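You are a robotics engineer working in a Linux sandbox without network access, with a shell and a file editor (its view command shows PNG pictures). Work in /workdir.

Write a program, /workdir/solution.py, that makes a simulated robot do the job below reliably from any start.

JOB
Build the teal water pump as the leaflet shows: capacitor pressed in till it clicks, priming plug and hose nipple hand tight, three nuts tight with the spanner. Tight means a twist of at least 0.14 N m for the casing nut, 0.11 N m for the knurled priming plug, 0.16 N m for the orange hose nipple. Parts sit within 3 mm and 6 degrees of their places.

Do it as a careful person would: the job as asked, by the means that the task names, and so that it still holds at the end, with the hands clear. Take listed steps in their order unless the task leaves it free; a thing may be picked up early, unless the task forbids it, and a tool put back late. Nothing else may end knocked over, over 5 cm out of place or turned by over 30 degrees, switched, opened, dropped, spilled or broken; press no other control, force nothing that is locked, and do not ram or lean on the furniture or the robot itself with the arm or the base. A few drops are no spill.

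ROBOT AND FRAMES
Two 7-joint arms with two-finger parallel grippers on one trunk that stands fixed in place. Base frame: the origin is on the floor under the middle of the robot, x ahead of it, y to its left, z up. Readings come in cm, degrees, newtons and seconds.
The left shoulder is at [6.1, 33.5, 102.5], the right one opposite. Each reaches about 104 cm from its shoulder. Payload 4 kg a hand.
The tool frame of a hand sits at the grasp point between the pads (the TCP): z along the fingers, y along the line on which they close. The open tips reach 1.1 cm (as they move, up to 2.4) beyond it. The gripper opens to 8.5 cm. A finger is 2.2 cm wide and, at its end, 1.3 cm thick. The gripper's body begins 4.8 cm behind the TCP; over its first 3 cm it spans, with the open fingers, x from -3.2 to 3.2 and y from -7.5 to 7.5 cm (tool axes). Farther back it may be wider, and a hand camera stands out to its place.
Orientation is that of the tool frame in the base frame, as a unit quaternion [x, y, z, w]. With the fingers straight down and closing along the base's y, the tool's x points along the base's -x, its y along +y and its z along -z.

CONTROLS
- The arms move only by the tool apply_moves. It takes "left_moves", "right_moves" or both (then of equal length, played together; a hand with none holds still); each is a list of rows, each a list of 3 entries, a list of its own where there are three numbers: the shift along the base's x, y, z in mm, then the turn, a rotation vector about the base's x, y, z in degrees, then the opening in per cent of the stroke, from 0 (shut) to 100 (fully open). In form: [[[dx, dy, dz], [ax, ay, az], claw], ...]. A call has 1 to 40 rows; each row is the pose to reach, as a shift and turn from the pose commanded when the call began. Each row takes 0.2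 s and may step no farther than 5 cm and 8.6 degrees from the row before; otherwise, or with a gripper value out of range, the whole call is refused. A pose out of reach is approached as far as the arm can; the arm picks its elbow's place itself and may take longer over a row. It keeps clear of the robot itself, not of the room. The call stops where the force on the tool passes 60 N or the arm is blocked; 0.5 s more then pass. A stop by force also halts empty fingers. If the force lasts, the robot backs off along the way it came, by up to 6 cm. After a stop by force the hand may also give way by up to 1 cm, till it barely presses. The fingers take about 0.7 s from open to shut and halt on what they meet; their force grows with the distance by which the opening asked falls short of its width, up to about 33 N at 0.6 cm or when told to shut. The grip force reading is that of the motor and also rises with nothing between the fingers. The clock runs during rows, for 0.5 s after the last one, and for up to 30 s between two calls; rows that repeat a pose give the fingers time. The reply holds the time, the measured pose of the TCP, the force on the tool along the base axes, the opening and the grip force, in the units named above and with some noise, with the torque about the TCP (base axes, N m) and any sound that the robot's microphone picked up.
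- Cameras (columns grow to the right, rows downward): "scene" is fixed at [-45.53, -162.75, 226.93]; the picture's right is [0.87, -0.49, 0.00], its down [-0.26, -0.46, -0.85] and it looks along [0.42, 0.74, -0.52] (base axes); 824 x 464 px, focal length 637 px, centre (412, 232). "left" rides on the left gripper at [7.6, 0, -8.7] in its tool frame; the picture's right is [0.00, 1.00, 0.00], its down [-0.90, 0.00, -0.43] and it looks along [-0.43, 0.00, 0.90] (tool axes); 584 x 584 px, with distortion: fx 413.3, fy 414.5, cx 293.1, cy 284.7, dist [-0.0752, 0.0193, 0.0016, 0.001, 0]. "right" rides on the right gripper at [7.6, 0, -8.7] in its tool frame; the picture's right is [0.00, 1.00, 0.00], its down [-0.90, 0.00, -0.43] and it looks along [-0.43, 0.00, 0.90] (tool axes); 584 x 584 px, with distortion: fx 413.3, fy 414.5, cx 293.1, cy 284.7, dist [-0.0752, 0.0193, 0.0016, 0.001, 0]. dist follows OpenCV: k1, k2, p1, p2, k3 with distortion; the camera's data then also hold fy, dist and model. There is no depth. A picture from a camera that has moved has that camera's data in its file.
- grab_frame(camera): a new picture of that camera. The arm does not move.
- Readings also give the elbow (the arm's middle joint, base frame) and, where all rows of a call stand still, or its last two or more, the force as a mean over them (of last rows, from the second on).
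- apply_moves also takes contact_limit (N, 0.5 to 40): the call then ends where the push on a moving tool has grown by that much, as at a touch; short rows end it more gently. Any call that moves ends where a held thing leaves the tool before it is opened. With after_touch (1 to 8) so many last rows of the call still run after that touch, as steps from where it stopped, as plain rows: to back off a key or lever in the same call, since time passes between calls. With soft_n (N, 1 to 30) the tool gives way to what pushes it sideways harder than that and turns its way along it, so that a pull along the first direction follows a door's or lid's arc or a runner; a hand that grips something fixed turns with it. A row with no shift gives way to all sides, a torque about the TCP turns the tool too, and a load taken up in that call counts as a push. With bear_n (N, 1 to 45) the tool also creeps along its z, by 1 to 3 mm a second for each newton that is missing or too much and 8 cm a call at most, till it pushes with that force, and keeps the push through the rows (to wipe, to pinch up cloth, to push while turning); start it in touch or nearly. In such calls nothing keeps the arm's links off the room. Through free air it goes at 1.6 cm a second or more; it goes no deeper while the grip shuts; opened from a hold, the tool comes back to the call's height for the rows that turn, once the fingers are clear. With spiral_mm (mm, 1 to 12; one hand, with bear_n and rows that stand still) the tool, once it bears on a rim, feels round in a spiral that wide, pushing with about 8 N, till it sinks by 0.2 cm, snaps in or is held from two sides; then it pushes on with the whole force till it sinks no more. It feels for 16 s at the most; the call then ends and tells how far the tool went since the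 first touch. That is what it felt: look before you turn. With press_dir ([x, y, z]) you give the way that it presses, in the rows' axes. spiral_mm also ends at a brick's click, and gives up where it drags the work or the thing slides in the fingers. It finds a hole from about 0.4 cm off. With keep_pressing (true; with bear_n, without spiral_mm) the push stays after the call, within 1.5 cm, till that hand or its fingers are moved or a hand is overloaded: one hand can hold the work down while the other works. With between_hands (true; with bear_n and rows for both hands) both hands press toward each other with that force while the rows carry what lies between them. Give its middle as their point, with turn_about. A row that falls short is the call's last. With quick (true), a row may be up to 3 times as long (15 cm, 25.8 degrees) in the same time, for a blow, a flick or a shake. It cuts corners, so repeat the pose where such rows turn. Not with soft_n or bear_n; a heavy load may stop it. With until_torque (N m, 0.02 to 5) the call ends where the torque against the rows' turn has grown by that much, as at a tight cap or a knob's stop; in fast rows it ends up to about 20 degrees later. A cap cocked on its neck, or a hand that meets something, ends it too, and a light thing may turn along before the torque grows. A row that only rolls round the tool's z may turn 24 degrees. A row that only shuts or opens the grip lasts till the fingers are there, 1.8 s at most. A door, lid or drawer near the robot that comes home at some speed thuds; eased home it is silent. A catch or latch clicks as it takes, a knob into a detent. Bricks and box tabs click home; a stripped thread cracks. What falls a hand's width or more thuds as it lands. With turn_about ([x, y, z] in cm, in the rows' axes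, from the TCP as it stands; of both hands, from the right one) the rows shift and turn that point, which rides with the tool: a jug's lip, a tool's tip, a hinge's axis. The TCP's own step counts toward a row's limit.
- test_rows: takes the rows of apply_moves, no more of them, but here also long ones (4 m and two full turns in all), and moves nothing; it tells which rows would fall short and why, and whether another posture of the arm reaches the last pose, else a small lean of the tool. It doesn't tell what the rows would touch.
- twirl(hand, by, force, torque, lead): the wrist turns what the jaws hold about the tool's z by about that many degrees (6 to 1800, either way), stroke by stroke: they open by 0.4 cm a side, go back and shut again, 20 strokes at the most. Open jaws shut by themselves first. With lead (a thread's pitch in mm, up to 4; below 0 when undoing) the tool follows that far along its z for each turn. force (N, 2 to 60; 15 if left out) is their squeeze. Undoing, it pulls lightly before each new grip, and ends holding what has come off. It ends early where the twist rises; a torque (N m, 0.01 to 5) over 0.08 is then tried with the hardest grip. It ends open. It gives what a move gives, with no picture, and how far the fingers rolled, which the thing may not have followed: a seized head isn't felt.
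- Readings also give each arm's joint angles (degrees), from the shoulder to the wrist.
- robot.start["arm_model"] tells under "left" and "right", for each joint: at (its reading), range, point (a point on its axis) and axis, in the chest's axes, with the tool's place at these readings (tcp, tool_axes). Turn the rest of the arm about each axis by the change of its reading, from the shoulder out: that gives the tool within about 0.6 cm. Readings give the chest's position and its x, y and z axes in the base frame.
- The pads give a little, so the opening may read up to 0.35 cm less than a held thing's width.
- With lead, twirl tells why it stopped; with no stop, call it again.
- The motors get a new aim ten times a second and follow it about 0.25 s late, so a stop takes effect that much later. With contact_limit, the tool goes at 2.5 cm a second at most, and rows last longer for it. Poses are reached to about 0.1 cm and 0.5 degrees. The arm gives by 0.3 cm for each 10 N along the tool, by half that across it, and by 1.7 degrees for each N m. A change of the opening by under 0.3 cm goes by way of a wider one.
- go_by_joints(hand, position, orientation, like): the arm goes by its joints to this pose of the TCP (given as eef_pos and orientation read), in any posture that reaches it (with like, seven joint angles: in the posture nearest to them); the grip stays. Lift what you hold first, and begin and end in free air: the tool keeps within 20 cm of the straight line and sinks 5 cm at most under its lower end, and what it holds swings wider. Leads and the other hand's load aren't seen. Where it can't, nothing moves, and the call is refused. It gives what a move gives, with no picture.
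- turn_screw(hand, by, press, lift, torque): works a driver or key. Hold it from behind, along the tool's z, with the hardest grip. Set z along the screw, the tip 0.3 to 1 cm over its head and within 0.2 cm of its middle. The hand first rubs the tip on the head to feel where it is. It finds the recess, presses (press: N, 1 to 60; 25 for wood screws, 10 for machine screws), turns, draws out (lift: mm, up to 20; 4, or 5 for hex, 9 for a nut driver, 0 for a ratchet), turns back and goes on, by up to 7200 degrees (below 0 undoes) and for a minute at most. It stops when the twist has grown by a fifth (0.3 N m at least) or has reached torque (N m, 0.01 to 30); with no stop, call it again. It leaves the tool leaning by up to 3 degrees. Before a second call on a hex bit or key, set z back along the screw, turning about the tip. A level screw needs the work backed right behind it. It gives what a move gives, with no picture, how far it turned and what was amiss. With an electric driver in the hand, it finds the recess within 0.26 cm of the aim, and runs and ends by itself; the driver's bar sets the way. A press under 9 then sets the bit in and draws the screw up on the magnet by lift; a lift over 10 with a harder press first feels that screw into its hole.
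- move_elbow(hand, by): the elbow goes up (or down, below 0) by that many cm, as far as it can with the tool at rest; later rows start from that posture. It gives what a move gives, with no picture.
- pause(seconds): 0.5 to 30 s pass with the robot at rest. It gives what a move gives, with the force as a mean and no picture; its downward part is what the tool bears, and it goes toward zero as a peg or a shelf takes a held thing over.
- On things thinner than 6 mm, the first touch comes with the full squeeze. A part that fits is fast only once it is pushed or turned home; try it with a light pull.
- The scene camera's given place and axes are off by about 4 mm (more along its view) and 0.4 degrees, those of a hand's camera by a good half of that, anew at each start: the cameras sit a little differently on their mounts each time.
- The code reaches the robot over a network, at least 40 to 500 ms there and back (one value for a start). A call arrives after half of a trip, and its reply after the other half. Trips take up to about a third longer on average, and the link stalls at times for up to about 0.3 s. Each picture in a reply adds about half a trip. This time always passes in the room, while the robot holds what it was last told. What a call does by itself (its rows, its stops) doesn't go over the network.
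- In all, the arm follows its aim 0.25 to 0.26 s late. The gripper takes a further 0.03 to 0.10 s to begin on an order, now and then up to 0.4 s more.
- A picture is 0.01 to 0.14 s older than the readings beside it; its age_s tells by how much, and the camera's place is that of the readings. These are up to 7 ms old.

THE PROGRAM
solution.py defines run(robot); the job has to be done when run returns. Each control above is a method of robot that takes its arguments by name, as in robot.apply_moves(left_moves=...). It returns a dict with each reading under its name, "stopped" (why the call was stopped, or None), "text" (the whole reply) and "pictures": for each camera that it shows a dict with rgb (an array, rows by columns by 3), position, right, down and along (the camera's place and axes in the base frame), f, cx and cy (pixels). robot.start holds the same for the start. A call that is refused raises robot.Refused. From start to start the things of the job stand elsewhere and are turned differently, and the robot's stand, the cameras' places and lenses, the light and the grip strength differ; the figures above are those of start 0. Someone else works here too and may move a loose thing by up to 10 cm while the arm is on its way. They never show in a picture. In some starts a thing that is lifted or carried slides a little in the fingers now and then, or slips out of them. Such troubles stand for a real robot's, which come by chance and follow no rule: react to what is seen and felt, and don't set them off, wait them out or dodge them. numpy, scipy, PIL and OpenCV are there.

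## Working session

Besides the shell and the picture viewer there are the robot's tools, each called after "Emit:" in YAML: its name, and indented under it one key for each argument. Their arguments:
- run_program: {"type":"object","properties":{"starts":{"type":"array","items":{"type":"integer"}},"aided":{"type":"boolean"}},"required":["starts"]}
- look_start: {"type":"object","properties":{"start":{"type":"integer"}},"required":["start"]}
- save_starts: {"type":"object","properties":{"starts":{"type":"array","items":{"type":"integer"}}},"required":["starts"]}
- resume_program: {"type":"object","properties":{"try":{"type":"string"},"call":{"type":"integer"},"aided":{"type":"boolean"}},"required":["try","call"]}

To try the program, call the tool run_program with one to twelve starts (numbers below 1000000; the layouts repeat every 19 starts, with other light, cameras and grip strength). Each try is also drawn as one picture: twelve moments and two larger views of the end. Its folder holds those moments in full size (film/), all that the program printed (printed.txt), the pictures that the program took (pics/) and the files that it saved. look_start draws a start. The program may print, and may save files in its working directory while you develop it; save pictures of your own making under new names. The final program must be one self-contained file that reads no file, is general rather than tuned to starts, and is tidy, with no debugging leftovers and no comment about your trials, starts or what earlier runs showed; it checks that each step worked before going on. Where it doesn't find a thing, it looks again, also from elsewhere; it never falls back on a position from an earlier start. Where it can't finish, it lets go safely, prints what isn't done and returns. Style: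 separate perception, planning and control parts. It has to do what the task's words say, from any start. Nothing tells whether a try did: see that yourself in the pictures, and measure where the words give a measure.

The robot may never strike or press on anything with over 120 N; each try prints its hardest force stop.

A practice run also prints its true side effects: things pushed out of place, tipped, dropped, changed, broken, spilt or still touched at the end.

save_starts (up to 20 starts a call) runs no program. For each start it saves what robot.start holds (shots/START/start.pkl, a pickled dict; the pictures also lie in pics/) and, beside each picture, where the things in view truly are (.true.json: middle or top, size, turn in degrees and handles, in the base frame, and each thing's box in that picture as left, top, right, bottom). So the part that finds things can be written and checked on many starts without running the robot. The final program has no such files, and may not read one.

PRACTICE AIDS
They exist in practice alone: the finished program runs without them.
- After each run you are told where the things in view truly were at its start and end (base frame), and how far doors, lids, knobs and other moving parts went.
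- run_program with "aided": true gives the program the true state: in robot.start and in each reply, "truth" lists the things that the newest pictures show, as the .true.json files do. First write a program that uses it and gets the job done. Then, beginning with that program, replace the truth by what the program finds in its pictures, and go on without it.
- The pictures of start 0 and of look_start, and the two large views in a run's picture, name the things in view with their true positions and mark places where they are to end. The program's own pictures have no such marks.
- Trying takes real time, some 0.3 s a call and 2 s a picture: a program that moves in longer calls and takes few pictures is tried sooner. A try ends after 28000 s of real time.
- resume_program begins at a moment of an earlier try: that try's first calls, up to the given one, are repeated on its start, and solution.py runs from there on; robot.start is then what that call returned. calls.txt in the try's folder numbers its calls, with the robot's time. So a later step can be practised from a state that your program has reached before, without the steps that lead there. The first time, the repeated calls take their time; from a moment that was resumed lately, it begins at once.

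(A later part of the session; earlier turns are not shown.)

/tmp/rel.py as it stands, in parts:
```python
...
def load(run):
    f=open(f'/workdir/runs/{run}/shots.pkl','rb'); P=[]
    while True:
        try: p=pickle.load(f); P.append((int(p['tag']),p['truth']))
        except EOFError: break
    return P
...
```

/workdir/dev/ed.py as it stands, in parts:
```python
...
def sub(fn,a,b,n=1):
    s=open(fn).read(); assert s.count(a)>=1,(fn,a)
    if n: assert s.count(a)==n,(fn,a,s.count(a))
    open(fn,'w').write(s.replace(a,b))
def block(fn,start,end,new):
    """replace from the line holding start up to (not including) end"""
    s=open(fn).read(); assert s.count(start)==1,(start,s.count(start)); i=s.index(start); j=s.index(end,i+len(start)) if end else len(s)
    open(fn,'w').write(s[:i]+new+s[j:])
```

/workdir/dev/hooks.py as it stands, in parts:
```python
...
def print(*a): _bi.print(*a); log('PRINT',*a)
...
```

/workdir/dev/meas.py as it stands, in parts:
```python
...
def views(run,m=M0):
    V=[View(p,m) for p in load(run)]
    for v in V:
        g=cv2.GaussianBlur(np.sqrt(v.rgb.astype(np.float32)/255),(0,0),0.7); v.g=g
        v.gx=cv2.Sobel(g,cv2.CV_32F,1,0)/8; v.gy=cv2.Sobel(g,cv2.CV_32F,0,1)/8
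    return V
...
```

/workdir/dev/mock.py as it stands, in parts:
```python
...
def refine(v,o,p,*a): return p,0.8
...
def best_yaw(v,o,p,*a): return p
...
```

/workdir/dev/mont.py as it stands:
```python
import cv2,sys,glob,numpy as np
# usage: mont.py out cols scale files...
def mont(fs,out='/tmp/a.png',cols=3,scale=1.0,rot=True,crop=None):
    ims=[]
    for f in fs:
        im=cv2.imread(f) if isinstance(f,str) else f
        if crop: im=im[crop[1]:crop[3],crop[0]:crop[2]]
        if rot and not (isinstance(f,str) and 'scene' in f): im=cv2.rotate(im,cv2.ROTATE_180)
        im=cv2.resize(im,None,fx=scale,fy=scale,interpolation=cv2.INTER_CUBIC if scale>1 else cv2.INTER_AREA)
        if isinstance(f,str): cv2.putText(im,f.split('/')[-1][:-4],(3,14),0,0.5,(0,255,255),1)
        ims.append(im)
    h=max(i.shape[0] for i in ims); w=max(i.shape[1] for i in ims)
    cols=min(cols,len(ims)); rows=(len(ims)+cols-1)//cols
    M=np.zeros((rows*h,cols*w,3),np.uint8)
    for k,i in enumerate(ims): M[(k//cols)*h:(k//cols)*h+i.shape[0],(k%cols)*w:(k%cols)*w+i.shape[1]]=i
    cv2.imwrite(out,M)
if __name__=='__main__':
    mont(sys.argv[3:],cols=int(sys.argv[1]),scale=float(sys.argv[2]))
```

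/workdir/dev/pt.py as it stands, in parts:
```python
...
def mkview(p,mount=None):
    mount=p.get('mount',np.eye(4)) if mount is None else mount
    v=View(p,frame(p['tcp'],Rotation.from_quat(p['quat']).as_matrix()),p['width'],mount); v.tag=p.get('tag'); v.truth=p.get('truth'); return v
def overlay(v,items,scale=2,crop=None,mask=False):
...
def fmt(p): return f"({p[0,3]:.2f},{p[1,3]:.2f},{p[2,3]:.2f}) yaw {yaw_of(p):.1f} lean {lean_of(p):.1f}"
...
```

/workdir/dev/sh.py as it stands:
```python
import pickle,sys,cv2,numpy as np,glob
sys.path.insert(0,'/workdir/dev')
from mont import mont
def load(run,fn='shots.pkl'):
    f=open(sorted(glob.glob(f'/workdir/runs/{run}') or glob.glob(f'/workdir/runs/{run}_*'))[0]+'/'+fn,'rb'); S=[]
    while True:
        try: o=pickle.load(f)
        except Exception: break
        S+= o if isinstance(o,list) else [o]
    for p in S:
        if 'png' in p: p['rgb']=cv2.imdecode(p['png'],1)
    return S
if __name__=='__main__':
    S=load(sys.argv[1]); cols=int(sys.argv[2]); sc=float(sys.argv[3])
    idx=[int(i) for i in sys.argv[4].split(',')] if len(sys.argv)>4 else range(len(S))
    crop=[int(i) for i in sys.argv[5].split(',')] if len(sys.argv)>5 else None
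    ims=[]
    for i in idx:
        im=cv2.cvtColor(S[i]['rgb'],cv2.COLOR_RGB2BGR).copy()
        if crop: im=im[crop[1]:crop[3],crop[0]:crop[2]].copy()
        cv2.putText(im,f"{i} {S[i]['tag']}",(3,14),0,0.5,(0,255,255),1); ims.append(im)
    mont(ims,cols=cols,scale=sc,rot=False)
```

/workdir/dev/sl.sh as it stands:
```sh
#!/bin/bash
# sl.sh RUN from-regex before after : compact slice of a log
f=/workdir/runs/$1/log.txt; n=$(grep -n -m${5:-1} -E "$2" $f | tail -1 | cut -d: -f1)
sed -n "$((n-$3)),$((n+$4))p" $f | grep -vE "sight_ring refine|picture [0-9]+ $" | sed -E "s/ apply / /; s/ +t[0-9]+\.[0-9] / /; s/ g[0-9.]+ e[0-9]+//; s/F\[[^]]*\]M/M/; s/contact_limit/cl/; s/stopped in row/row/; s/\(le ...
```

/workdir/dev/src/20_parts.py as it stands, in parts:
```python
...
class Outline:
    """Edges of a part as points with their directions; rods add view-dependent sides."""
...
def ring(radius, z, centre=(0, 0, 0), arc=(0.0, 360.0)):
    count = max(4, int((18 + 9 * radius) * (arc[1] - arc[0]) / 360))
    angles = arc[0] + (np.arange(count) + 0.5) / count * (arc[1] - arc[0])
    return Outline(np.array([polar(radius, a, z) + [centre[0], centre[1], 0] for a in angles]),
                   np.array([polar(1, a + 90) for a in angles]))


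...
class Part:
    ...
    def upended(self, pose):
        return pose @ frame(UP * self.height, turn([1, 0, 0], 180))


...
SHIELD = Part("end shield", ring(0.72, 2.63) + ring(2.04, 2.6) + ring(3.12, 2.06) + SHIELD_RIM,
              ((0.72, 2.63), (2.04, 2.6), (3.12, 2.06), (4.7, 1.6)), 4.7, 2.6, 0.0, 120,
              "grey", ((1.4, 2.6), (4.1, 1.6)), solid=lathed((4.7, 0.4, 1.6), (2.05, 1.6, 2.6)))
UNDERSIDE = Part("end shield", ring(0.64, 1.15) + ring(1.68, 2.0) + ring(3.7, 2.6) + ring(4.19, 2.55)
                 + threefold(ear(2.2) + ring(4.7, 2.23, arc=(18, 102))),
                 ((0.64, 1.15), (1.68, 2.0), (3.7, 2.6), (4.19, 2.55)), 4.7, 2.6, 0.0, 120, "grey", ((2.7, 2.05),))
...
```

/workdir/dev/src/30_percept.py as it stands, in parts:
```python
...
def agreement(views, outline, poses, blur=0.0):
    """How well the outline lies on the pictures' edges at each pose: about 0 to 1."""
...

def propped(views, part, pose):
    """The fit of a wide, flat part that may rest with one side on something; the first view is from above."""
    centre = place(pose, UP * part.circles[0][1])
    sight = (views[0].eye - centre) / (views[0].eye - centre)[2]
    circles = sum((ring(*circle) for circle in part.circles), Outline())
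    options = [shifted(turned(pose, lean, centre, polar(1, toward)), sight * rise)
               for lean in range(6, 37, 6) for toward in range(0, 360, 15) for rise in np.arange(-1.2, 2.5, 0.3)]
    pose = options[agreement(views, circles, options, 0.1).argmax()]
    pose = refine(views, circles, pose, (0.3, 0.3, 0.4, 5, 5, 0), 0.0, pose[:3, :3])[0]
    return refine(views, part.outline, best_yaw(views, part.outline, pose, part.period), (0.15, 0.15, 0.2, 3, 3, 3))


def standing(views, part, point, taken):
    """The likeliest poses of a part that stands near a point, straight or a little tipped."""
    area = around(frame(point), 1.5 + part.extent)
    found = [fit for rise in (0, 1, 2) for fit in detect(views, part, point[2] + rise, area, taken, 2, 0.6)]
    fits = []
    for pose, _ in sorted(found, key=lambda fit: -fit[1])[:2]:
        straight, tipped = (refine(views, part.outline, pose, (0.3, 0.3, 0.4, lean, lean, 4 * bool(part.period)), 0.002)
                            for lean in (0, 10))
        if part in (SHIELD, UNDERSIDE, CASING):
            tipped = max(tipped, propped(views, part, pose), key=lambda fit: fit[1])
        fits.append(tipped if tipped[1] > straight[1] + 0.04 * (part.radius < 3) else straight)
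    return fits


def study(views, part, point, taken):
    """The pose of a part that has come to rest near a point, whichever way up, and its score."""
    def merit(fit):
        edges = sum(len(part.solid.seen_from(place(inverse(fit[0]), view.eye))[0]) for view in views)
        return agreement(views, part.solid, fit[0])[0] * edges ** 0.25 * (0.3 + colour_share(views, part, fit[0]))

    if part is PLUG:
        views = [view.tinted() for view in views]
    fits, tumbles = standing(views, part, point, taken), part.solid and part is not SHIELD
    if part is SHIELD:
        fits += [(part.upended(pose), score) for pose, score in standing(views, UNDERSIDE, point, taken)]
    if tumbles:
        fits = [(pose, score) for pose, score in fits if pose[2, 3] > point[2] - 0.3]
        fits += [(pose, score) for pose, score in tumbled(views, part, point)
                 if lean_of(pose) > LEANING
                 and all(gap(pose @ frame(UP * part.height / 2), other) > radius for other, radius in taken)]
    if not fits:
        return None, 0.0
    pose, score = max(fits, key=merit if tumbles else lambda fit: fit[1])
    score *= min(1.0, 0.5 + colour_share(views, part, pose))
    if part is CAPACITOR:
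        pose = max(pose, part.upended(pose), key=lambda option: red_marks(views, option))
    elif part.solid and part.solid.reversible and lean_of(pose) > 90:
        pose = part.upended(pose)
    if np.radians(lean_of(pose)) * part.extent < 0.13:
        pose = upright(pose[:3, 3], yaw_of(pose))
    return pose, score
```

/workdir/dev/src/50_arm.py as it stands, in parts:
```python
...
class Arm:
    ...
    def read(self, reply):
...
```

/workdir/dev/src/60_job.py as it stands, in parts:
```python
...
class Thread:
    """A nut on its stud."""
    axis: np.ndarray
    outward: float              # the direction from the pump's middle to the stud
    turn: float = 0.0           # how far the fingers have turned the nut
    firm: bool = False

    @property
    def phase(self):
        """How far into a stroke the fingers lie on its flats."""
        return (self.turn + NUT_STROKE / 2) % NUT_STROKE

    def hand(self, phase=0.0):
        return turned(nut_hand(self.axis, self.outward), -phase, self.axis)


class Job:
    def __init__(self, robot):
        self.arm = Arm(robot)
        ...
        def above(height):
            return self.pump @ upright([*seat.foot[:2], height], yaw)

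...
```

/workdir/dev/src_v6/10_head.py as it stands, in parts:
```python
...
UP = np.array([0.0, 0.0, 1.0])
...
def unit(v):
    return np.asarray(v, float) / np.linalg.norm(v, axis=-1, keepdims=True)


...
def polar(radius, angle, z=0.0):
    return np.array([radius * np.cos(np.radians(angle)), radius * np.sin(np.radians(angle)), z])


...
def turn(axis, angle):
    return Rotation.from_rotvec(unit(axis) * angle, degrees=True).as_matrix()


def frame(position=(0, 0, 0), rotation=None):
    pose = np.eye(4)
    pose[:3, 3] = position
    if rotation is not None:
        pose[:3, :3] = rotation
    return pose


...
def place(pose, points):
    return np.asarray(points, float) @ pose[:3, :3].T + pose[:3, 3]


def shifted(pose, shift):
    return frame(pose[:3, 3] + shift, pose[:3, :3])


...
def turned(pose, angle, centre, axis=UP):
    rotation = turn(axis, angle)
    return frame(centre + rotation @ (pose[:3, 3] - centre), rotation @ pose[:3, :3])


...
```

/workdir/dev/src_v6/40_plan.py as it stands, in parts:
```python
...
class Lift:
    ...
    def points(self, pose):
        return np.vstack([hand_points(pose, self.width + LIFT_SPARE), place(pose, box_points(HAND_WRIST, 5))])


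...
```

```bash
cd /workdir; cat dev/src/50_arm.py
```

```text
# ======================================================================================
# Control
# ======================================================================================

STROKE = 8.5
SAG = 1.5                   # how far the tool may sink on its way through free air


class Arm:
    """The left arm, moved by absolute poses."""

    def __init__(self, robot):
        self.robot = robot
        self.kinematics = Kinematics(robot.start["arm_model"]["left"],
                                     np.array(robot.start["chest position"]))
        self.mount = np.eye(4)
        self.opening = STROKE
        self.heard = ""
        self.load = 0.0
        self.read(robot.start)
        self.aim = self.pose

    def read(self, reply):
        self.reply = reply
        self.pose = frame(reply["left_eef_pos"], Rotation.from_quat(reply["left_orientation"]).as_matrix())
        self.width = reply["left_width"]
        self.angles = np.array(reply["left_joint angles"])
        self.force = np.array(reply.get("left_mean force", reply["left_force"]))
        self.torque = np.array(reply["left_wrist_torque"])
        self.stopped = reply["stopped"]
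        self.heard += reply["text"]
        return self.stopped

    def call(self, control, goal=None, **arguments):
        """Runs a control, keeps track of the commanded pose, and notices a lost load."""
        stopped = self.read(getattr(self.robot, control)(**arguments))
        if goal is not None and stopped and "row's line" in stopped:
            way = goal[:3, 3] - self.aim[:3, 3]
            share = (self.pose - self.aim)[:3, 3] @ way / max(way @ way, 1e-9)
            self.aim = between(self.aim, goal, np.clip(share, 0, 1))
        elif goal is not None and not stopped and np.linalg.norm((goal - self.pose)[:3, 3]) < 1.0:
            self.aim = goal
        elif control != "pause":
            self.aim = self.pose
        if self.load and (self.width < 0.6 * self.load or "left the tool" in (stopped or "")):
            self.load = 0.0
            raise Dropped("it slipped out of the fingers")
        if "left the tool" in (stopped or ""):
            raise Failed("a move was cut short")
        return stopped

    def play(self, steps, **options):
        """Runs rows given as (shift, turn, opening) from the commanded pose."""
        rows = [[[float(v) for v in np.multiply(shift, 10)], [float(v) for v in rotation],
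                 float(np.clip(100 * opening / STROKE, 0, 100))] for shift, rotation, opening in steps]
        poses = [frame(self.aim[:3, 3] + shift,
                       Rotation.from_rotvec(rotation, degrees=True).as_matrix() @ self.aim[:3, :3])
                 for shift, rotation, _ in steps]
        if not self.elbow_allows(poses):
            self.call("move_elbow", self.aim, hand="left", by=10)
            if self.stopped or not self.elbow_allows(poses):
                raise Failed("the elbow would swing out too far")
        self.opening = steps[-1][2]
        return self.call("apply_moves", poses[-1], left_moves=rows, **options)

    def elbow_allows(self, poses):
        swing = self.kinematics.track(self.angles, [])[0]
        return self.kinematics.track(self.angles, poses)[0] < max(ELBOW_ROOM, swing + 2)

    def step(self, shift=(0, 0, 0), rotation=(0, 0, 0), pace=3.0, spin=6.0, hold=0, opening=None, **options):
        """Shifts and turns the hand in a straight line, by at most pace and spin a row."""
        shift, rotation = np.array(shift, float), np.array(rotation, float)
        opening = self.opening if opening is None else opening
        count = int(np.ceil(max(np.linalg.norm(shift) / pace, np.linalg.norm(rotation) / spin, 1e-6)))
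        count = min(count, 40 - hold)
        shares = [min(1, (k + 1) / count) for k in range(count + hold)]
        return self.play([(shift * s, rotation * s, opening) for s in shares], **options)

    def move(self, pose, **options):
        return self.step(pose[:3, 3] - self.aim[:3, 3], turn_between(self.aim, pose), **options)

    def follow(self, waypoints, **options):
        """Runs through (pose, opening) pairs, one to a row."""
        return self.play([(pose[:3, 3] - self.aim[:3, 3], turn_between(self.aim, pose), opening)
                          for pose, opening in waypoints], **options)

    def orbit(self, centre, angle, hold=0):
        """Turns the hand about an upright axis."""
        waypoints = arc(self.aim, centre, 0, angle, 1 + int(abs(angle) / 6), self.opening)
        return self.follow(waypoints + waypoints[-1:] * hold)

    def settle(self, pose, within=0.04, tries=6):
        """Moves to a pose and works off the error that the joints' friction leaves."""
        self.move(pose, pace=1.5, hold=3)
        for _ in range(tries):
            miss, twist = pose[:3, 3] - self.pose[:3, 3], turn_between(self.pose, pose)
            if self.stopped or (np.linalg.norm(miss * [1, 1, 0.5]) < within and np.linalg.norm(twist) < 0.4):
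                break
            self.step(0.6 * miss, twist if np.linalg.norm(twist) > 0.3 else 0 * twist, hold=3)

    def swing(self, pose, ahead=()):
        """Goes to a pose in free air by the joints, which also renews the posture."""
        angles = self.kinematics.posture(pose, ahead)
        if angles is None:
            raise Failed("a place is out of the arm's reach")
        self.swing_by(pose, angles, 3)

    def swing_by(self, pose, angles, splits):
        """Where the tool would sag on its way, or no way is found, it goes in halves."""
        halfway, middle, sag = self.kinematics.halfway(self.angles, angles)
        if sag < SAG or not splits:
            try:
                if self.call("go_by_joints", pose, hand="left", position=pose[:3, 3].tolist(), like=angles.tolist(),
                             orientation=Rotation.from_matrix(pose[:3, :3]).as_quat().tolist()):
                    raise Failed("the arm met something on its way")
                return
            except self.robot.Refused:
                if not splits:
                    raise
        self.swing_by(halfway, middle, splits - 1)
        self.swing_by(pose, angles, splits - 1)

    def travel(self, pose, clear, ahead=()):
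        """Goes up to the clear height, across, and down to the pose."""
        if self.pose[2, 3] < clear - 0.5:
            aloft = self.kinematics.aloft(self.pose, clear)
            (self.move if self.elbow_allows([aloft]) else self.swing)(aloft)
        self.swing(self.kinematics.aloft(pose, clear), [pose, *ahead])
        if np.linalg.norm(self.pose[:3, 3] - pose[:3, 3]) > 0.3:
            self.move(pose, pace=0.5, contact_limit=12)
        if self.stopped:
            raise Failed("the hand met something on its way")

    def lower(self, depth, force, pace=0.1):
        """Goes straight down; tells whether it touched something."""
        return self.step(-UP * depth, pace=pace, contact_limit=force)

    def feel(self, force):
        """Presses down, feels round in a small spiral for the way in, and pushes on."""
        row = [[0, 0, 0], [0, 0, 0], 100 * self.opening / STROKE]
        self.call("apply_moves", left_moves=[row] * 3, bear_n=force, spiral_mm=2.5, press_dir=[0, 0, -1])

    def grip(self, opening):
        self.load = 0.0
        self.step(opening=opening, hold=1)
        return self.width

    def twist(self, centre):
        """The torque with which the hand turns a thing clockwise about an upright axis."""
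        return float(self.torque[2] + np.cross(self.pose[:3, 3] - centre, self.force)[2] / 100)

    def sidestep(self):
        """The shift that would ease a sideways push on the resting tool, if there is one."""
        push = self.force * [1, 1, 0]
        return np.clip(0.03 * push, -0.12, 0.12) * (np.linalg.norm(push) > 1.2)

    def relax(self, centre):
        """Takes the sideways push and the twist about an upright axis off the resting tool."""
        for _ in range(4):
            twist, aside = self.twist(centre), self.sidestep()
            if abs(twist) < 0.07 and not aside.any():
                return
            self.follow([(shifted(turned(self.aim, 7 * twist, centre), aside), self.opening)] * 4)

    def wait(self, seconds=0.5):
        self.call("pause", seconds=seconds)

    def look(self):
        self.wait()
        picture = self.robot.grab_frame(camera="left")["pictures"]["left"]
        return View(picture, self.pose, self.width, self.mount)
```

```bash
cd /workdir; W=200 dev/sl.sh 032_start5 "INJECT spanner" 0 140 | grep -v "go_by\|\[[0-9]*\] \[" | head -50
```

```text
INJECT spanner transit 4 near [62.2 36.9 91.5]
#743 picture 134 T spanner [60.0,25.7,75.7] y-109.0 t114
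    search study spanner at [62.2 36.9 74.1] -> (76.21,45.01,74.75) y-124.3 l14.8 axis b-13 mid [76.33 44.99 75.18] s0.31
    leads detect spanner (71.49,10.73,74.06) y40.3 l0.0 s0.22 | (69.05,51.84,74.06) y-119.7 l0.0 s0.21
    leads detect spanner (54.03,-3.43,75.36) y9.1 l0.0 s0.29 | (86.33,54.80,75.36) y39.0 l0.0 s0.23
    leads novelties [[62.3, 32.0], [62.6, 33.4], [62.3, 33.7], [57.2, 19.1], [67.7, 28.9], [68.3, 28.9], [67.6, 29.5], [55.6, 27.8], [59.9, 25.9], [69.7, 51.1]]
    search study spanner at [57.2 19.1 74.1] -> (67.76,17.57,76.49) y-100.3 l0.0 axis b0 mid [67.76 17.57 76.94] s0.27
    search study spanner at [67.7 28.9 74.1] -> (62.39,33.03,74.83) y-109.2 l0.0 axis b0 mid [62.39 33.03 75.28] s0.33
    search study spanner at [55.6 27.8 74.1] -> (62.00,33.10,75.65) y-111.3 l0.0 axis b0 mid [62.  33.1 76.1] s0.28
    fetch choose_grasp (np.float64(70.81655092447713), 0.0)
    spot detect spanner (62.27,33.04,74.83) y-104.7 l0.0 s0.21
PRINT again: it was not where it had been
    search study spanner at [62.4 33.  74.1] -> (61.99,33.11,75.47) y-111.5 l0.0 axis b0 mid [61.99 33.11 75.92] s0.24
    leads detect spanner (71.48,10.72,74.06) y40.4 l0.0 s0.22 | (69.07,51.87,74.06) y-119.7 l0.0 s0.21
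    leads detect spanner (54.04,-3.43,75.36) y9.1 l0.0 s0.28 | (68.75,51.56,75.36) y-32.9 l0.0 s0.22
    leads novelties [[62.3, 31.9], [62.6, 33.5], [62.5, 33.7], [61.9, 30.8], [67.7, 28.9], [57.2, 19.1], [68.3, 28.9], [67.6, 29.5], [55.6, 27.8], [57.4, 18.5]]
    search study spanner at [67.7 28.9 74.1] -> (62.43,32.96,74.72) y-109.6 l0.0 axis b0 mid [62.43 32.96 75.17] s0.32
    search study spanner at [57.2 19.1 74.1] -> (67.77,17.57,76.46) y-100.3 l0.0 axis b0 mid [67.77 17.57 76.91] s0.28
    search study spanner at [55.6 27.8 74.1] -> (62.06,33.04,75.57) y-111.7 l0.0 axis b0 mid [62.06 33.04 76.02] s0.28
    fetch choose_grasp (np.float64(70.39048415893993), 0.0)
    spot detect spanner (62.36,32.97,74.72) y-106.3 l0.0 s0.21
PRINT again: it was not where it had been
    search study spanner at [62.4 33.  74.1] -> (62.40,32.99,75.34) y-113.7 l0.0 axis b0 mid [62.4  32.99 75.79] s0.26
    leads detect spanner (71.48,10.72,74.06) y-4.7 l0.0 s0.22 | (69.07,51.87,74.06) y-120.0 l0.0 s0.21
    leads detect spanner (90.35,57.77,75.36) y-32.6 l0.0 s0.22 | (86.34,54.80,75.36) y38.6 l0.0 s0.22
    leads novelties [[62.3, 31.9], [62.6, 33.4], [62.5, 33.7], [67.7, 28.9], [61.9, 30.7], [68.3, 28.9], [57.2, 19.3], [67.6, 29.5], [55.4, 28.0], [60.1, 26.3]]
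    search study spanner at [67.7 28.9 74.1] -> (62.40,33.02,74.93) y-109.2 l0.0 axis b0 mid [62.4  33.02 75.38] s0.33
```

```bash
cd /workdir; W=190 dev/sl.sh 032_start5 "INJECT nut" 0 900 | grep -v "go_by\|\[[0-9]*\] \[" | awk '/^GOT/{print;exit}{print}' | cut -c1-190 | head -90
```

```text
INJECT nut foot 0 near [63.5 33.3 78.3]
#156 picture 24 T nut [64.0,33.6,74.3] y-76.0 t0
    search study nut at [63.5 33.3 74.1] -> (63.96,33.53,74.10) y14.2 l0.0 axis b0 mid [63.96 33.53 74.42] s0.66
#176 picture 29 T holder [68.6,10.4,74.9] y-84.0 t0
    fetch choose_grasp (np.float64(14.175321890913096), 6.0)
PRINT again: the hand met something on its way
    search study nut at [64.  33.5 74.1] -> (63.97,33.53,74.07) y14.6 l0.0 axis b0 mid [63.97 33.53 74.39] s0.67
    sight_pump refine (69.85,35.78,74.06) y-65.0 l0.0 d[-0.02 -0.02  0.  ] dy0.5 s0.54
#226 picture 39 T housing [72.1,31.3,81.4] y-155.0 t0; capacitor [69.6,36.8,81.3] y-149.0 t0
    find_pump detect housing (72.68,29.89,74.06) y-65.4 l0.0 s0.55 | (71.29,41.85,74.06) y5.5 l0.0 s0.14
    find_pump refine (72.68,29.89,74.06) y-65.4 l0.0 d[-0.  0.  0.] dy-0.0 s0.55
    make_room ROOM (72.68,29.89,74.06) y-65.4 l0.0
    search study nut at [64.  33.5 74.1] -> (63.95,33.54,74.07) y15.0 l0.0 axis b0 mid [63.95 33.54 74.39] s0.69
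    turn_over choose_lift [63.54 33.43 76.79] yaw 15 tilt 12 w1.3 set 12 cost 12
    turn_over choose_spot (58.07,22.00,76.78) y0.0 l168.0
PRINT again: the fingers met something
    search study nut at [64.  33.5 74.1] -> (63.95,33.53,74.08) y15.1 l0.0 axis b0 mid [63.95 33.53 74.4 ] s0.66
    turn_over choose_lift [63.95 33.53 76.62] yaw 135 tilt 0 w1.3 set 0 cost 4
    turn_over choose_spot (58.50,22.00,76.60) y0.0 l180.0
PRINT again: the fingers met something
#306 picture 54 T housing [72.3,31.5,81.4] y-159.0 t0; capacitor [70.0,37.2,81.3] y-152.0 t0
    search study nut at [64.  33.5 74.1] -> (63.96,33.53,74.08) y14.8 l0.0 axis b0 mid [63.96 33.53 74.41] s0.68
    turn_over choose_lift [63.66 33.83 76.81] yaw -45 tilt 12 w1.3 set 12 cost 13
    turn_over choose_spot (58.07,22.00,76.78) y0.0 l168.0
PRINT again: the fingers met something
    search study nut at [64.  33.5 74.1] -> (63.96,33.52,74.07) y14.8 l0.0 axis b0 mid [63.96 33.52 74.4 ] s0.69
    draw_out choose_drag (63.22,33.52,77.33) y0.0 l145.0 shift [ 1.4 -7.9  0. ]
#380 picture 68 T nut [65.3,28.5,74.3] y-76.0 t0
    search study nut at [65.3 25.7 74.1] -> (64.01,27.42,78.61) y89.9 l80.5 axis b-180 mid [63.69 27.41 78.66] s0.25
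    leads detect nut (65.27,28.43,74.06) y13.1 l0.0 s0.76 | (76.70,44.98,74.06) y-21.3 l0.0 s0.25
    leads detect nut (76.04,44.88,75.26) y-1.0 l0.0 s0.31 | (68.85,51.21,75.26) y25.4 l0.0 s0.31
    search study nut at [65.3 28.4 74.1] -> (65.25,28.44,74.06) y14.2 l0.0 axis b0 mid [65.25 28.44 74.38] s0.68
    turn_over choose_lift [64.84 28.33 76.78] yaw 14 tilt 12 w1.3 set 12 cost 12
    turn_over choose_spot (62.57,20.50,76.78) y0.0 l168.0
PRINT again: the fingers did not close on it
#446 picture 82 T nut [65.3,28.5,74.3] y-77.0 t0
    search study nut at [65.3 28.4 74.1] -> (65.28,28.45,74.07) y13.5 l0.0 axis b0 mid [65.28 28.45 74.4 ] s0.68
    turn_over choose_lift [64.86 28.35 76.8 ] yaw 13 tilt 12 w1.3 set 12 cost 12
    turn_over choose_spot (62.57,20.50,76.78) y0.0 l168.0
PRINT again: the fingers did not close on it
    search study nut at [65.3 28.4 74.1] -> (65.29,28.45,74.08) y13.6 l0.0 axis b0 mid [65.29 28.45 74.4 ] s0.68
    turn_over choose_lift [64.99 28.76 76.8 ] yaw -46 tilt 12 w1.3 set 12 cost 13
    turn_over choose_spot (62.57,20.50,76.78) y0.0 l168.0
PRINT again: the hand met something on its way
    search study nut at [65.3 28.5 74.1] -> (65.29,28.46,74.09) y13.7 l0.0 axis b0 mid [65.29 28.46 74.42] s0.69
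    draw_out choose_drag (64.44,26.99,76.90) y60.0 l120.0 shift [-4.  -6.9  0. ]
#558 picture 103 T bearing [58.2,42.0,75.5] y-91.0 t0; gasket [58.4,51.2,76.1] y-91.0 t0; impeller [57.9,29.0,75.7] y-91.0 t0; nut [63.4,25.6,74.3] y-66.0 t0
#563 picture 104 T seal [58.1,36.0,75.7] y-91.0 t0
    search study nut at [61.3 21.5 74.1] -> (62.54,19.41,79.96) y-84.7 l63.6 axis b6 mid [62.83 19.44 80.1 ] s0.14
#572 picture 106 T board [58.2,41.2,75.0] y-91.0 t0
    leads detect nut (63.35,25.49,74.06) y23.7 l0.0 s0.71 | (67.09,41.73,74.06) y27.4 l0.0 s0.25
    leads detect nut (76.03,44.84,75.26) y-9.0 l0.0 s0.31 | (68.83,51.19,75.26) y25.2 l0.0 s0.30
    search study nut at [63.3 25.5 74.1] -> (63.34,25.49,74.10) y24.3 l0.0 axis b0 mid [63.34 25.49 74.42] s0.67
    turn_over choose_lift [62.99 25.74 76.82] yaw -36 tilt 12 w1.3 set 12 cost 13
    turn_over choose_spot (62.57,20.50,76.78) y0.0 l168.0
#633 picture 117 T nut [63.1,20.4,74.3] y-30.0 t0
    search study nut at [63.1 20.5 74.1] -> (63.04,20.39,74.03) y-0.2 l0.0 axis b0 mid [63.04 20.39 74.35] s0.47
    sight_pump refine (72.75,30.11,74.06) y-68.5 l0.0 d[0.07 0.22 0.  ] dy-3.1 s0.53
#670 picture 125 T housing [69.3,37.3,81.4] y-156.0 t0; shield [71.7,46.0,75.3] y-102.0 t0; capacitor [66.8,42.9,81.3] y-149.0 t0
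    find_pump detect housing (69.85,35.91,74.06) y-65.8 l0.0 s0.56 | (70.49,43.40,74.06) y82.8 l0.0 s0.13
    find_pump refine (69.85,35.91,74.06) y-65.8 l0.0 d[ 0. -0.  0.] dy-0.0 s0.56
    fetch choose_grasp (np.float64(-0.16437681355080258), 0.0)
    spot detect nut (63.01,20.40,74.03) y-0.0 l0.0 s0.76 | (63.81,20.68,74.03) y-0.8 l0.0 s0.18
#683 picture 127 T nut [63.1,20.4,77.2] y-30.0 t0
    check_hold in_hand nut (62.96,20.35,76.94) y3.0 l0.2 change p[-0.02 -0.01  0.01] r[-0.1 -0.1  3. ] s0.41
GOT nut (62.96,20.35,76.94) y3.0 l0.2 mid [62.96 20.35 77.26] call 683
```

```bash
cd /workdir; W=230 dev/sl.sh 032_start5 "turn_over choose_spot" 0 7 1; W=230 dev/sl.sh 032_start5 "turn_over choose_spot" 0 9 2;  W=230 dev/sl.sh 032_start5 "turn_over choose_spot" 0 12 4; grep -h "slipped out" runs/0[12]*/printed.txt runs/03[012]*/printed.txt | sed 's/^PRINT //' | sort | uniq -c | sort -rn | head -20
```

```text
    turn_over choose_spot (58.07,22.00,76.78) y0.0 l168.0
#255 [2] [0.0,0.0,0.0] r0.0 c33 -> [49.09,14.01,94.99] y-0.2 l25.2 M[-0.05,0.04,-0.17] T[-0.01,0.0,-0.02] w2.74 
#256 go_by -> [63.56,33.42,94.25] y14.8 l12.0 F[-0.7,0.2,0.1] T[0.03,-0.03,-0.02] w2.74 
#257 [28] [0.0,0.0,-135.1] r0.0 c33 {'cl': 12} -> [63.56,33.47,80.76] y14.7 l12.2 F[-0.8,0.6,0.7] T[-0.01,-0.02,-0.02] w2.74 
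#258 [4] [0.0,0.0,-15.0] r0.0 c33 -> [63.45,33.45,79.24] y14.7 l12.2 M[0.19,-0.29,-0.25] T[-0.01,0.01,0.02] w2.74 
#259 [4] [0.5,-0.1,0.3] r0.4 c33 -> [63.56,33.44,79.26] y15.3 l11.9 M[0.1,0.09,0.01] T[0.0,0.01,0.03] w2.74 
#260 [4] [-0.1,-0.1,0.2] r0.4 c33 -> [63.54,33.47,79.33] y14.8 l11.9 M[0.28,0.01,0.32] T[-0.01,0.04,0.0] w2.74 
#261 [11] [-0.4,0.2,-25.5] r0.2 c33 {'cl': 5} -> [63.54,33.48,77.53] y14.8 l12.0 F[-0.3,0.6,0.9] T[0.04,0.0,0.0] w2.74 row 11 : the force on the tool changed by as much as was asked; CMD=LINE,as far along as the tool got

    turn_over choose_spot (58.50,22.00,76.60) y0.0 l180.0
#293 [2] [0.0,0.0,0.0] r0.0 c33 -> [49.04,14.01,94.96] y0.0 l25.0 M[0.09,0.01,-0.05] T[0.01,-0.02,0.0] w2.75 
#294 go_by -> [63.98,33.59,94.28] y135.2 l0.2 F[0.2,0.4,-0.5] T[0.02,-0.01,-0.01] w2.75 
#295 [28] [0.0,0.0,-136.8] r0.0 c33 {'cl': 12} -> [63.95,33.54,80.53] y135.2 l0.2 F[0.5,0.7,0.2] T[-0.01,0.03,0.0] w2.75 
#296 [4] [0.0,0.0,-15.0] r0.0 c33 -> [64.29,33.44,80.39] y134.9 l2.4 M[-4.55,0.58,18.38] T[-0.49,-0.78,-0.06] w2.75 
#297 [4] [-2.0,0.5,-7.6] r2.4 c33 -> [64.26,33.48,80.41] y135.0 l2.1 M[-9.93,0.87,30.16] T[-1.0,-1.63,-0.22] w2.75 
#298 [4] [-1.8,0.3,-7.7] r2.1 c33 -> [64.18,33.51,80.43] y135.0 l1.5 M[-14.92,1.23,40.04] T[-1.33,-2.27,-0.31] w2.75 
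#299 [16] [-2.3,0.2,-38.1] r1.5 c33 {'cl': 5} -> [64.35,33.58,80.39] y135.0 l2.4 F[-2.3,1.5,1.5] T[-0.15,-0.09,0.02] w2.75 row 3 : the force on the tool changed by as much as was asked; CMD=LINE,as far along as the tool got
PRINT again: the fingers met something
#300 [8] [0.0,0.0,40.0] r0.0 c33 {'cl': 8} -> [64.32,33.52,84.37] y134.8 l1.8 F[-0.8,-0.2,1.2] T[0.03,0.0,0.01] w2.75 

    turn_over choose_spot (62.57,20.50,76.78) y0.0 l168.0
#432 [2] [0.0,0.0,0.0] r0.0 c33 -> [49.07,14.0,94.99] y0.2 l25.0 M[0.05,-0.03,0.0] T[0.0,0.01,-0.02] w2.77 
#433 go_by -> [64.85,28.38,94.23] y14.3 l12.0 F[0.0,-0.5,0.0] T[0.02,0.04,-0.01] w2.77 
#434 [28] [0.0,0.0,-135.2] r0.0 c33 {'cl': 12} -> [64.7,28.34,80.71] y14.3 l12.1 F[0.6,-0.2,-0.2] T[-0.03,0.01,-0.03] w2.77 
#435 [4] [0.0,0.0,-15.0] r0.0 c33 -> [64.79,28.35,79.26] y14.3 l12.1 M[-0.04,-0.46,-0.58] T[0.01,-0.01,-0.01] w2.77 
#436 [10] [0.0,0.0,-25.0] r0.0 c33 {'cl': 5} -> [64.77,28.31,77.07] y14.3 l12.2 F[0.1,-0.4,-0.6] T[-0.02,-0.05,0.0] w2.77 row 10 : the force on the tool changed by as much as was asked; CMD=LINE,as far along as the tool got
#437 [2] [0.0,0.0,0.0] r0.0 c0 -> [64.79,28.34,77.09] y14.3 l12.3 M[0.13,-0.15,0.17] T[0.01,0.0,0.03] w0.01 
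#438 [2] [0.0,0.0,0.0] r0.0 c33 -> [64.79,28.33,77.08] y14.3 l12.3 M[0.07,0.26,0.09] T[-0.03,0.03,-0.03] w2.81 
PRINT again: the fingers did not close on it
#439 [8] [0.0,0.0,40.0] r0.0 c33 {'cl': 8} -> [64.81,28.3,81.24] y14.3 l12.3 F[0.1,0.0,-0.5] T[0.0,-0.01,-0.03] w2.81 
#440 [2] [0.0,0.0,0.0] r0.0 c100 -> [64.84,28.3,81.12] y14.3 l12.1 M[-0.07,0.05,-0.02] T[0.0,0.0,0.01] w8.49 
#441 [5] [0.0,-0.3,120.9] r0.2 c100 -> [64.91,28.29,93.24] y14.3 l12.1 F[0.1,-0.8,-2.0] T[-0.01,0.0,0.01] w8.49 
#442 go_by -> [63.07,28.19,93.21] y4.9 l13.7 F[0.0,-0.1,0.1] T[0.03,0.02,0.0] w8.49 
      7 fitting the end shield: it slipped out of the fingers
      3 again: it slipped out of the fingers
      2 screwing in the priming plug: it slipped out of the fingers
      2 running down nut 2: it slipped out of the fingers
      2 fitting the impeller: it slipped out of the fingers
      1 setting down what is held: it slipped out of the fingers
      1 running down nut 1: it slipped out of the fingers
      1 nut: it slipped out of the fingers
      1 fitting the shaft seal: it slipped out of the fingers
      1 fitting the capacitor: it slipped out of the fingers
```

```bash
cd /workdir; cp -r dev/src dev/src_v7; cat dev/pt.py dev/ed.py; W=200 dev/sl.sh 032_start36 "leads detect" 14 0 2 | cut -c1-170; cat dev/studies.py
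```

```text
# load the program's modules for offline use
import glob,sys,pickle,time
sys.path.insert(0,'/workdir/dev')
from mont import mont
from sh import load
exec(''.join(open(f).read() for f in sorted(glob.glob('/workdir/dev/src/*.py'))))
def mkview(p,mount=None):
    mount=p.get('mount',np.eye(4)) if mount is None else mount
    v=View(p,frame(p['tcp'],Rotation.from_quat(p['quat']).as_matrix()),p['width'],mount); v.tag=p.get('tag'); v.truth=p.get('truth'); return v
def overlay(v,items,scale=2,crop=None,mask=False):
    im=cv2.cvtColor(v.rgb,cv2.COLOR_RGB2BGR).copy()
    if mask: im[cv2.morphologyEx(v.clear,cv2.MORPH_GRADIENT,np.ones((2,2)))>0]=(255,0,255)
    im=cv2.resize(im,None,fx=scale,fy=scale,interpolation=cv2.INTER_CUBIC); allp=[]
    for o,pose in items:
        P,_=o.seen_from(place(inverse(pose),v.eye)); uv=(v.project(place(pose,P))+.5)*scale-.5; allp.append(uv)
        for u in uv: cv2.circle(im,tuple(np.round(u*4).astype(int)),4,(0,255,0),-1,cv2.LINE_AA,2)
    if crop:
        c=(np.vstack(allp).min(0)+np.vstack(allp).max(0))/2; im=cv2.getRectSubPix(im,(crop,crop),(float(int(c[0])),float(int(c[1]))))
    return im
def fmt(p): return f"({p[0,3]:.2f},{p[1,3]:.2f},{p[2,3]:.2f}) yaw {yaw_of(p):.1f} lean {lean_of(p):.1f}"
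NAMES={'teal pump housing':HOUSING,'pump rotor':ROTOR,'pump bearing':BEARING,'end shield':SHIELD,'red gasket':GASKET,'shaft seal':SEAL,'brass impeller':IMPELLER,'teal pump casing':CASING,'pump capacitor':CAPACITOR,'casing nut':NUT,'knurled priming plug':PLUG,'orange hose nipple':NIPPLE,'spanner':SPANNER}
OFF={'teal pump housing':(1.5,0),'end shield':(-0.95,0),'teal pump casing':(-0.8,0.95)}
def true_poses(v):
    out=[]
    for t in v.truth or []:
        p=NAMES.get(t['name'])
        if p is None or t.get('tilt',0)>4: continue
        yaw=t.get('yaw',-90)+90; c=np.array(t['centre'],float); o=OFF.get(t['name'],(0,0))
        if p is SPANNER: yaw-=90; o=(-7.65,0)
        out.append((p,upright(c+turn(UP,yaw)@[*o,0]-UP*(t['centre'][2]-t['foot_top_z'][0]),yaw)))
    return out
H='dev/src/10_head.py'; M='dev/src/20_parts.py'; V='dev/src/30_percept.py'; P='dev/src/40_plan.py'; A='dev/src/50_arm.py'; J='dev/src/60_job.py'
def sub(fn,a,b,n=1):
    s=open(fn).read(); assert s.count(a)>=1,(fn,a)
    if n: assert s.count(a)==n,(fn,a,s.count(a))
    open(fn,'w').write(s.replace(a,b))
def block(fn,start,end,new):
    """replace from the line holding start up to (not including) end"""
    s=open(fn).read(); assert s.count(start)==1,(start,s.count(start)); i=s.index(start); j=s.index(end,i+len(start)) if end else len(s)
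    open(fn,'w').write(s[:i]+new+s[j:])

#259 [14] [0.0,0.0,-65.4] r0.0 c100 {'cl': 12} -> [62.43,38.75,87.99] y-0.1 l25.4 F[0.4,0.3,-0.3] T[-0.01,0.01,0.0] w8.56 
#262 [3] [0.2,-0.2,65.4] r0.1 c100 -> [62.57,38.68,94.6] y-0.2 l25.4 F[0.7,-0.1,0.1] T[0.02,-0.02,-0.02] w8.56 
#263 go_by -> [60.69,24.35,94.57] y-0.1 l25.5 F[0.2,-0.3,0.6] T[-0.01,0.06,-0.01] w8.56 
#264 [14] [0.0,0.0,-65.4] r0.0 c100 {'cl': 12} -> [60.65,24.39,88.07] y-0.1 l25.5 F[1.4,-0.3,-0.3] T[-0.01,-0.01,-0.01] w8.56 
    search study end shield at [67.3 31.3 74.1] -> (66.18,31.30,78.40) y-49.8 l179.0 axis b-121 mid [66.17 31.28 77.1 ] s0.07
#267 [3] [-0.5,-0.0,65.4] r0.3 c100 -> [60.62,24.42,94.6] y-0.1 l25.5 F[0.9,-0.7,-0.9] T[-0.01,0.01,0.02] w8.56 
#268 go_by -> [71.79,30.55,102.36] y-0.1 l25.4 F[0.6,0.3,-0.8] T[-0.01,0.0,-0.04] w8.56 
#271 go_by -> [73.71,22.31,102.3] y-0.1 l25.4 F[0.4,0.4,-0.5] T[-0.01,-0.01,-0.04] w8.56 
#274 go_by -> [73.74,38.59,102.34] y-0.1 l25.5 F[-0.5,-0.4,0.1] T[-0.04,0.0,0.0] w8.56 
    leads detect end shield (67.28,30.41,80.09) y-57.5 l0.0 s0.08
# offline re-run of logged study calls whose part was really near the point
exec(open('/workdir/dev/pt.py').read())
import re
PN={p.name:p for p in (CAPACITOR,ROTOR,PLUG,NIPPLE,NUT,IMPELLER,BEARING,SEAL,SHIELD,GASKET,SPANNER,CASING)}
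def studies(runs,names=None):
    for run in runs:
        S=load(run); pics=[]; done=set()
        for l in open(f'/workdir/runs/{run}/log.txt'):
            m=re.match(r'#\d+ picture (\d+)',l)
            if m: pics.append(int(m[1]))
            m=re.search(r'study (.*?) at \[(.*?)\] -> .*?(s[\d.]+)?$',l.strip())
            if not m or (names and m[1] not in names): continue
            part=PN[m[1]]; pt=np.array(m[2].split(),float)
            tr=[t for i in pics[-3:] for t in S[i]['truth'] or [] if NAMES.get(t['name']) is part]
            if not tr: continue
            t=min(tr,key=lambda t:np.linalg.norm(np.array(t['centre'])[:2]-pt[:2]))
            if np.linalg.norm(np.array(t['centre'])[:2]-pt[:2])>1.2+0.25*max(part.height,part.radius)+(part is ROTOR): continue
            key=(part.name,tuple(np.round(t['centre'])),tuple(np.round(pt/2)))
            if key in done: continue
            done.add(key); yield run,pics[-3],part,pt,t,[mkview(S[i]) for i in pics[-3:]],m[3]
if __name__=='__main__':
    for run,i,part,pt,t,vs,old in studies(sys.argv[2:],sys.argv[1].split(',') if sys.argv[1]!='all' else None):
        t0=time.time(); p,s=study(vs,part,pt,[])
        if p is None: print(run,i,part.name,'NONE'); continue
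        mid=place(p,UP*part.height/2); print(run[4:],i,part.name,t['centre'],'t',t.get('tilt'),'-> err',np.round(mid-t['centre'],1),'lean %.0f s%.2f'%(lean_of(p),s),'was',old,'%.0fs'%(time.time()-t0),flush=True)
```

```bash
cd /workdir; cat > /tmp/e1.py <<'EOF'
exec(open('dev/ed.py').read())
block(V,'def propped(views, part, pose):','def standing(views','''def propped(views, part, poses, leans):
    """The fit of a wide, flat part that may lean more or less than some poses; the first view is from above."""
    options = []
    for pose in poses:
        centre = place(pose, UP * part.circles[0][1])
        sight = (views[0].eye - centre) / (views[0].eye - centre)[2]
        tipped = [turned(pose, lean, centre, polar(1, toward)) for lean in leans for toward in range(0, 360, 15)]
        options += [shifted(option, sight * rise) for option in tipped for rise in np.arange(-2.4, 2.5, 0.3)]
    pose = options[agreement(views, part.rings, options, 0.1).argmax()]
    pose = refine(views, part.rings, pose, (0.3, 0.3, 0.4, 5, 5, 0), 0.0, pose[:3, :3])[0]
    pose = best_yaw(views, part.outline, pose, part.period) if part.period else pose
    return refine(views, part.outline, pose, (0.15, 0.15, 0.2, 3, 3, 3 * bool(part.period)), 0.0, pose[:3, :3])


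def aslant(views, part, point):
    """The fit of a wide, flat part that rests round a point at any lean; the first view is from above."""
    sparse = Outline(part.rings.points[::3], part.rings.tangents[::3])
    steps = np.arange(-6.4, 6.5, 0.4)
    middles = point + np.array(list(itertools.product(steps, steps, (1.5, 4.5))))
    found = []
    for lean, toward in itertools.product(range(5, 70, 10), range(0, 360, 15)):
        poses = np.tile(frame(rotation=turn(polar(1, toward), lean)), (len(middles), 1, 1))
        poses[:, :3, 3] = middles - poses[0, :3, 2] * part.circles[0][1]
        scores = agreement(views[:1], sparse, poses, 0.2)
        found.append((scores.max(), poses[scores.argmax()]))
    likely = [pose for _, pose in sorted(found, key=lambda item: -item[0])]
    return max((propped(views, part, likely[k:k + 5], (5,)) for k in (0, 5, 10)), key=lambda fit: fit[1])


''')
sub(V,'tipped = max(tipped, propped(views, part, pose), key=lambda fit: fit[1])','tipped = max(tipped, propped(views, part, [pose], range(6, 37, 6)), key=lambda fit: fit[1])')
sub(V,'''        fits += [(part.upended(pose), score) for pose, score in standing(views, UNDERSIDE, point, taken)]
''','''        fits += [(part.upended(pose), score) for pose, score in standing(views, UNDERSIDE, point, taken)]
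    if part.wide and all(score < part.sure for _, score in fits):
        fits.append(aslant(views, part, point))
        if part is SHIELD:
            pose, score = aslant(views, UNDERSIDE, point)
            fits.append((part.upended(pose), score))
''')
sub(M,'''    @property
    def body(self):''','''    @property
    def wide(self):
        """Whether it is a disc or a ring that can come to rest aslant on other things."""
        return self.radius > 2.5 and self.height < 10

    @property
    def rings(self):
        return sum((ring(*circle) for circle in self.circles), Outline())

    @property
    def body(self):''')
EOF
python3 /tmp/e1.py; grep -n "#27[0-9] picture\|#26[89] picture" runs/032_start36/log.txt; cat > /tmp/t2.py <<'EOF'
exec(open('dev/pt.py').read())
S=load('032_start36')
idx=[i for i,p in enumerate(S) if 268<int(p['tag'])<278]; print(idx)
vs=[mkview(S[i]) for i in idx]
for pt in ([73.9,30.5,74.06+12.4],[73.9,30.5,74.06+11]):
    t0=time.time(); p,s=study(vs,SHIELD,np.array(pt),[(frame((73.9,30.5,74)),1.5)]); print(fmt(p),place(p,UP*1.3),s,time.time()-t0)
cv2.imwrite('/tmp/a.png',np.hstack([overlay(v,[(SHIELD.outline,p)],1.0,400) for v in vs]))
EOF
python3 /tmp/t2.py
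```

```text
297:#270 picture 51 
299:#273 picture 52 
301:#276 picture 53 
314:#279 picture 54 
[51, 52, 53]
(66.22,37.53,86.02) yaw -58.3 lean 111.0 [67.43507641 37.44754356 85.55024121] 0.4657150656555935 38.70412611961365
(65.72,37.16,84.31) yaw -66.0 lean 107.9 [66.95497592 37.08235892 83.90835432] 0.4602346953552177 34.06625199317932
```

```bash
cd /workdir; cat > /tmp/t2.py <<'EOF'
exec(open('dev/pt.py').read())
S=load('032_start36')
vs=[mkview(S[i]) for i in (51,52,53)]
pt=np.array([73.9,30.5,74.06+12.4]); rows=[]
for part in (SHIELD,UNDERSIDE):
    t0=time.time(); p,s=aslant(vs,part,pt); print(fmt(p),place(p,UP*1.3),s,time.time()-t0)
    rows.append(np.hstack([overlay(v,[(part.outline,p)],1.0,400) for v in vs]))
cv2.imwrite('/tmp/a.png',np.vstack(rows))
EOF
python3 /tmp/t2.py
```

```text
(69.48,36.96,87.26) yaw 71.4 lean 69.4 [68.26274367 37.01021889 87.71396217] 0.4029643800463494 11.167666673660278
(68.65,37.36,85.08) yaw -58.3 lean 69.0 [67.43507641 37.44754356 85.55024121] 0.4657150656555935 11.177616119384766
```

View /tmp/a.png

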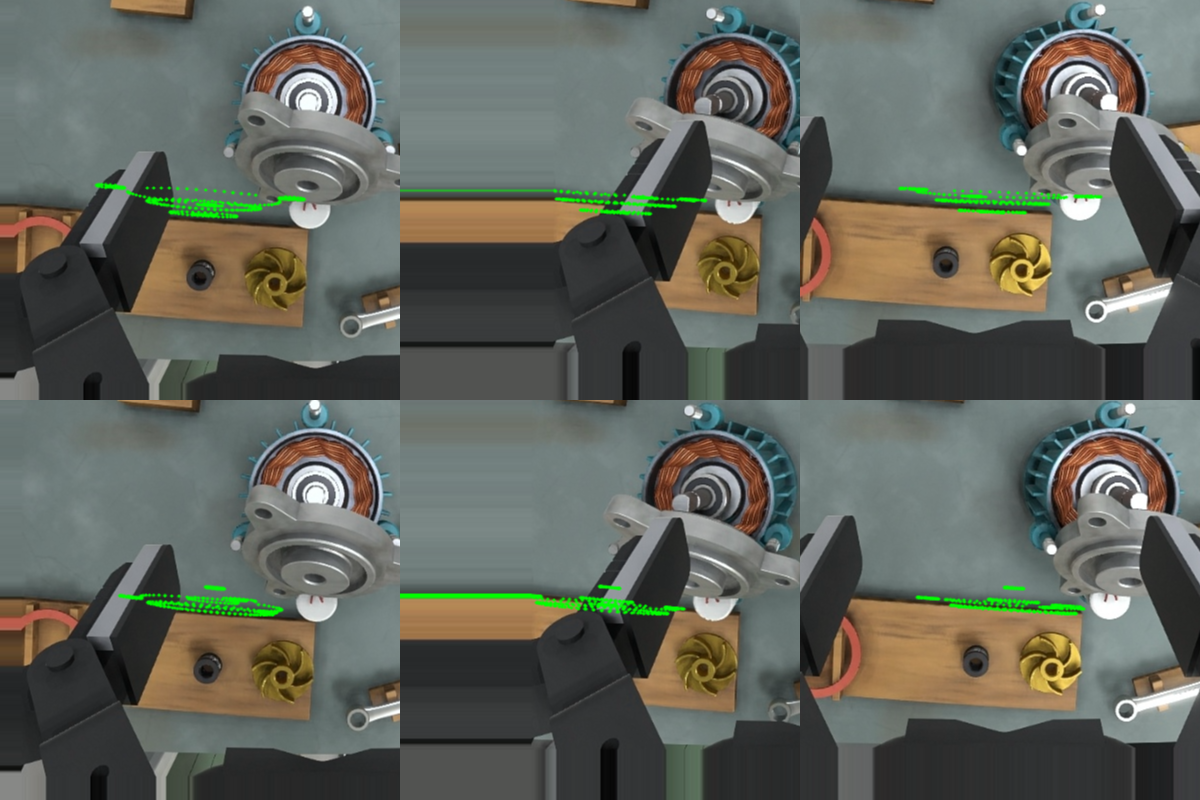

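```bash
cd /workdir; cat > /tmp/e1.py <<'EOF'
exec(open('dev/ed.py').read())
sub(V,'''        scores = agreement(views[:1], sparse, poses, 0.2)
        found.append((scores.max(), poses[scores.argmax()]))
    likely = [pose for _, pose in sorted(found, key=lambda item: -item[0])]
    return max((propped(views, part, likely[k:k + 5], (5,)) for k in (0, 5, 10)), key=lambda fit: fit[1])
''','''        scores = agreement(views[:1], sparse, poses, 0.2) * openness(poses)
        found.append((scores.max(), poses[scores.argmax()]))
    likely = [pose for _, pose in sorted(found, key=lambda item: -item[0])]
    fits = [propped(views, part, likely[k:k + 4], (5,)) for k in (0, 4, 8)]
    return max(((pose, score * openness(pose)) for pose, score in fits), key=lambda fit: fit[1])
''')
sub(V,'''    sparse = Outline(part.rings.points[::3], part.rings.tangents[::3])
''','''    def openness(poses):
        """Seen edge on, its circles would fit any straight line."""
        return np.clip(5 * (unit(views[0].eye - poses[..., :3, 3]) * poses[..., :3, 2]).sum(-1) - 1.2, 0, 1)

    sparse = Outline(part.rings.points[::3], part.rings.tangents[::3])
''')
EOF
python3 /tmp/e1.py; python3 /tmp/t2.py
```

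```text
(73.09,30.57,83.85) yaw 7.1 lean 22.8 [73.58814423 30.47827551 85.04931019] 0.20952621280929404 13.014411687850952
(73.56,30.92,85.30) yaw 5.7 lean 34.8 [74.1037675  30.41255049 86.36398524] 0.24644048598371524 8.225315570831299
```

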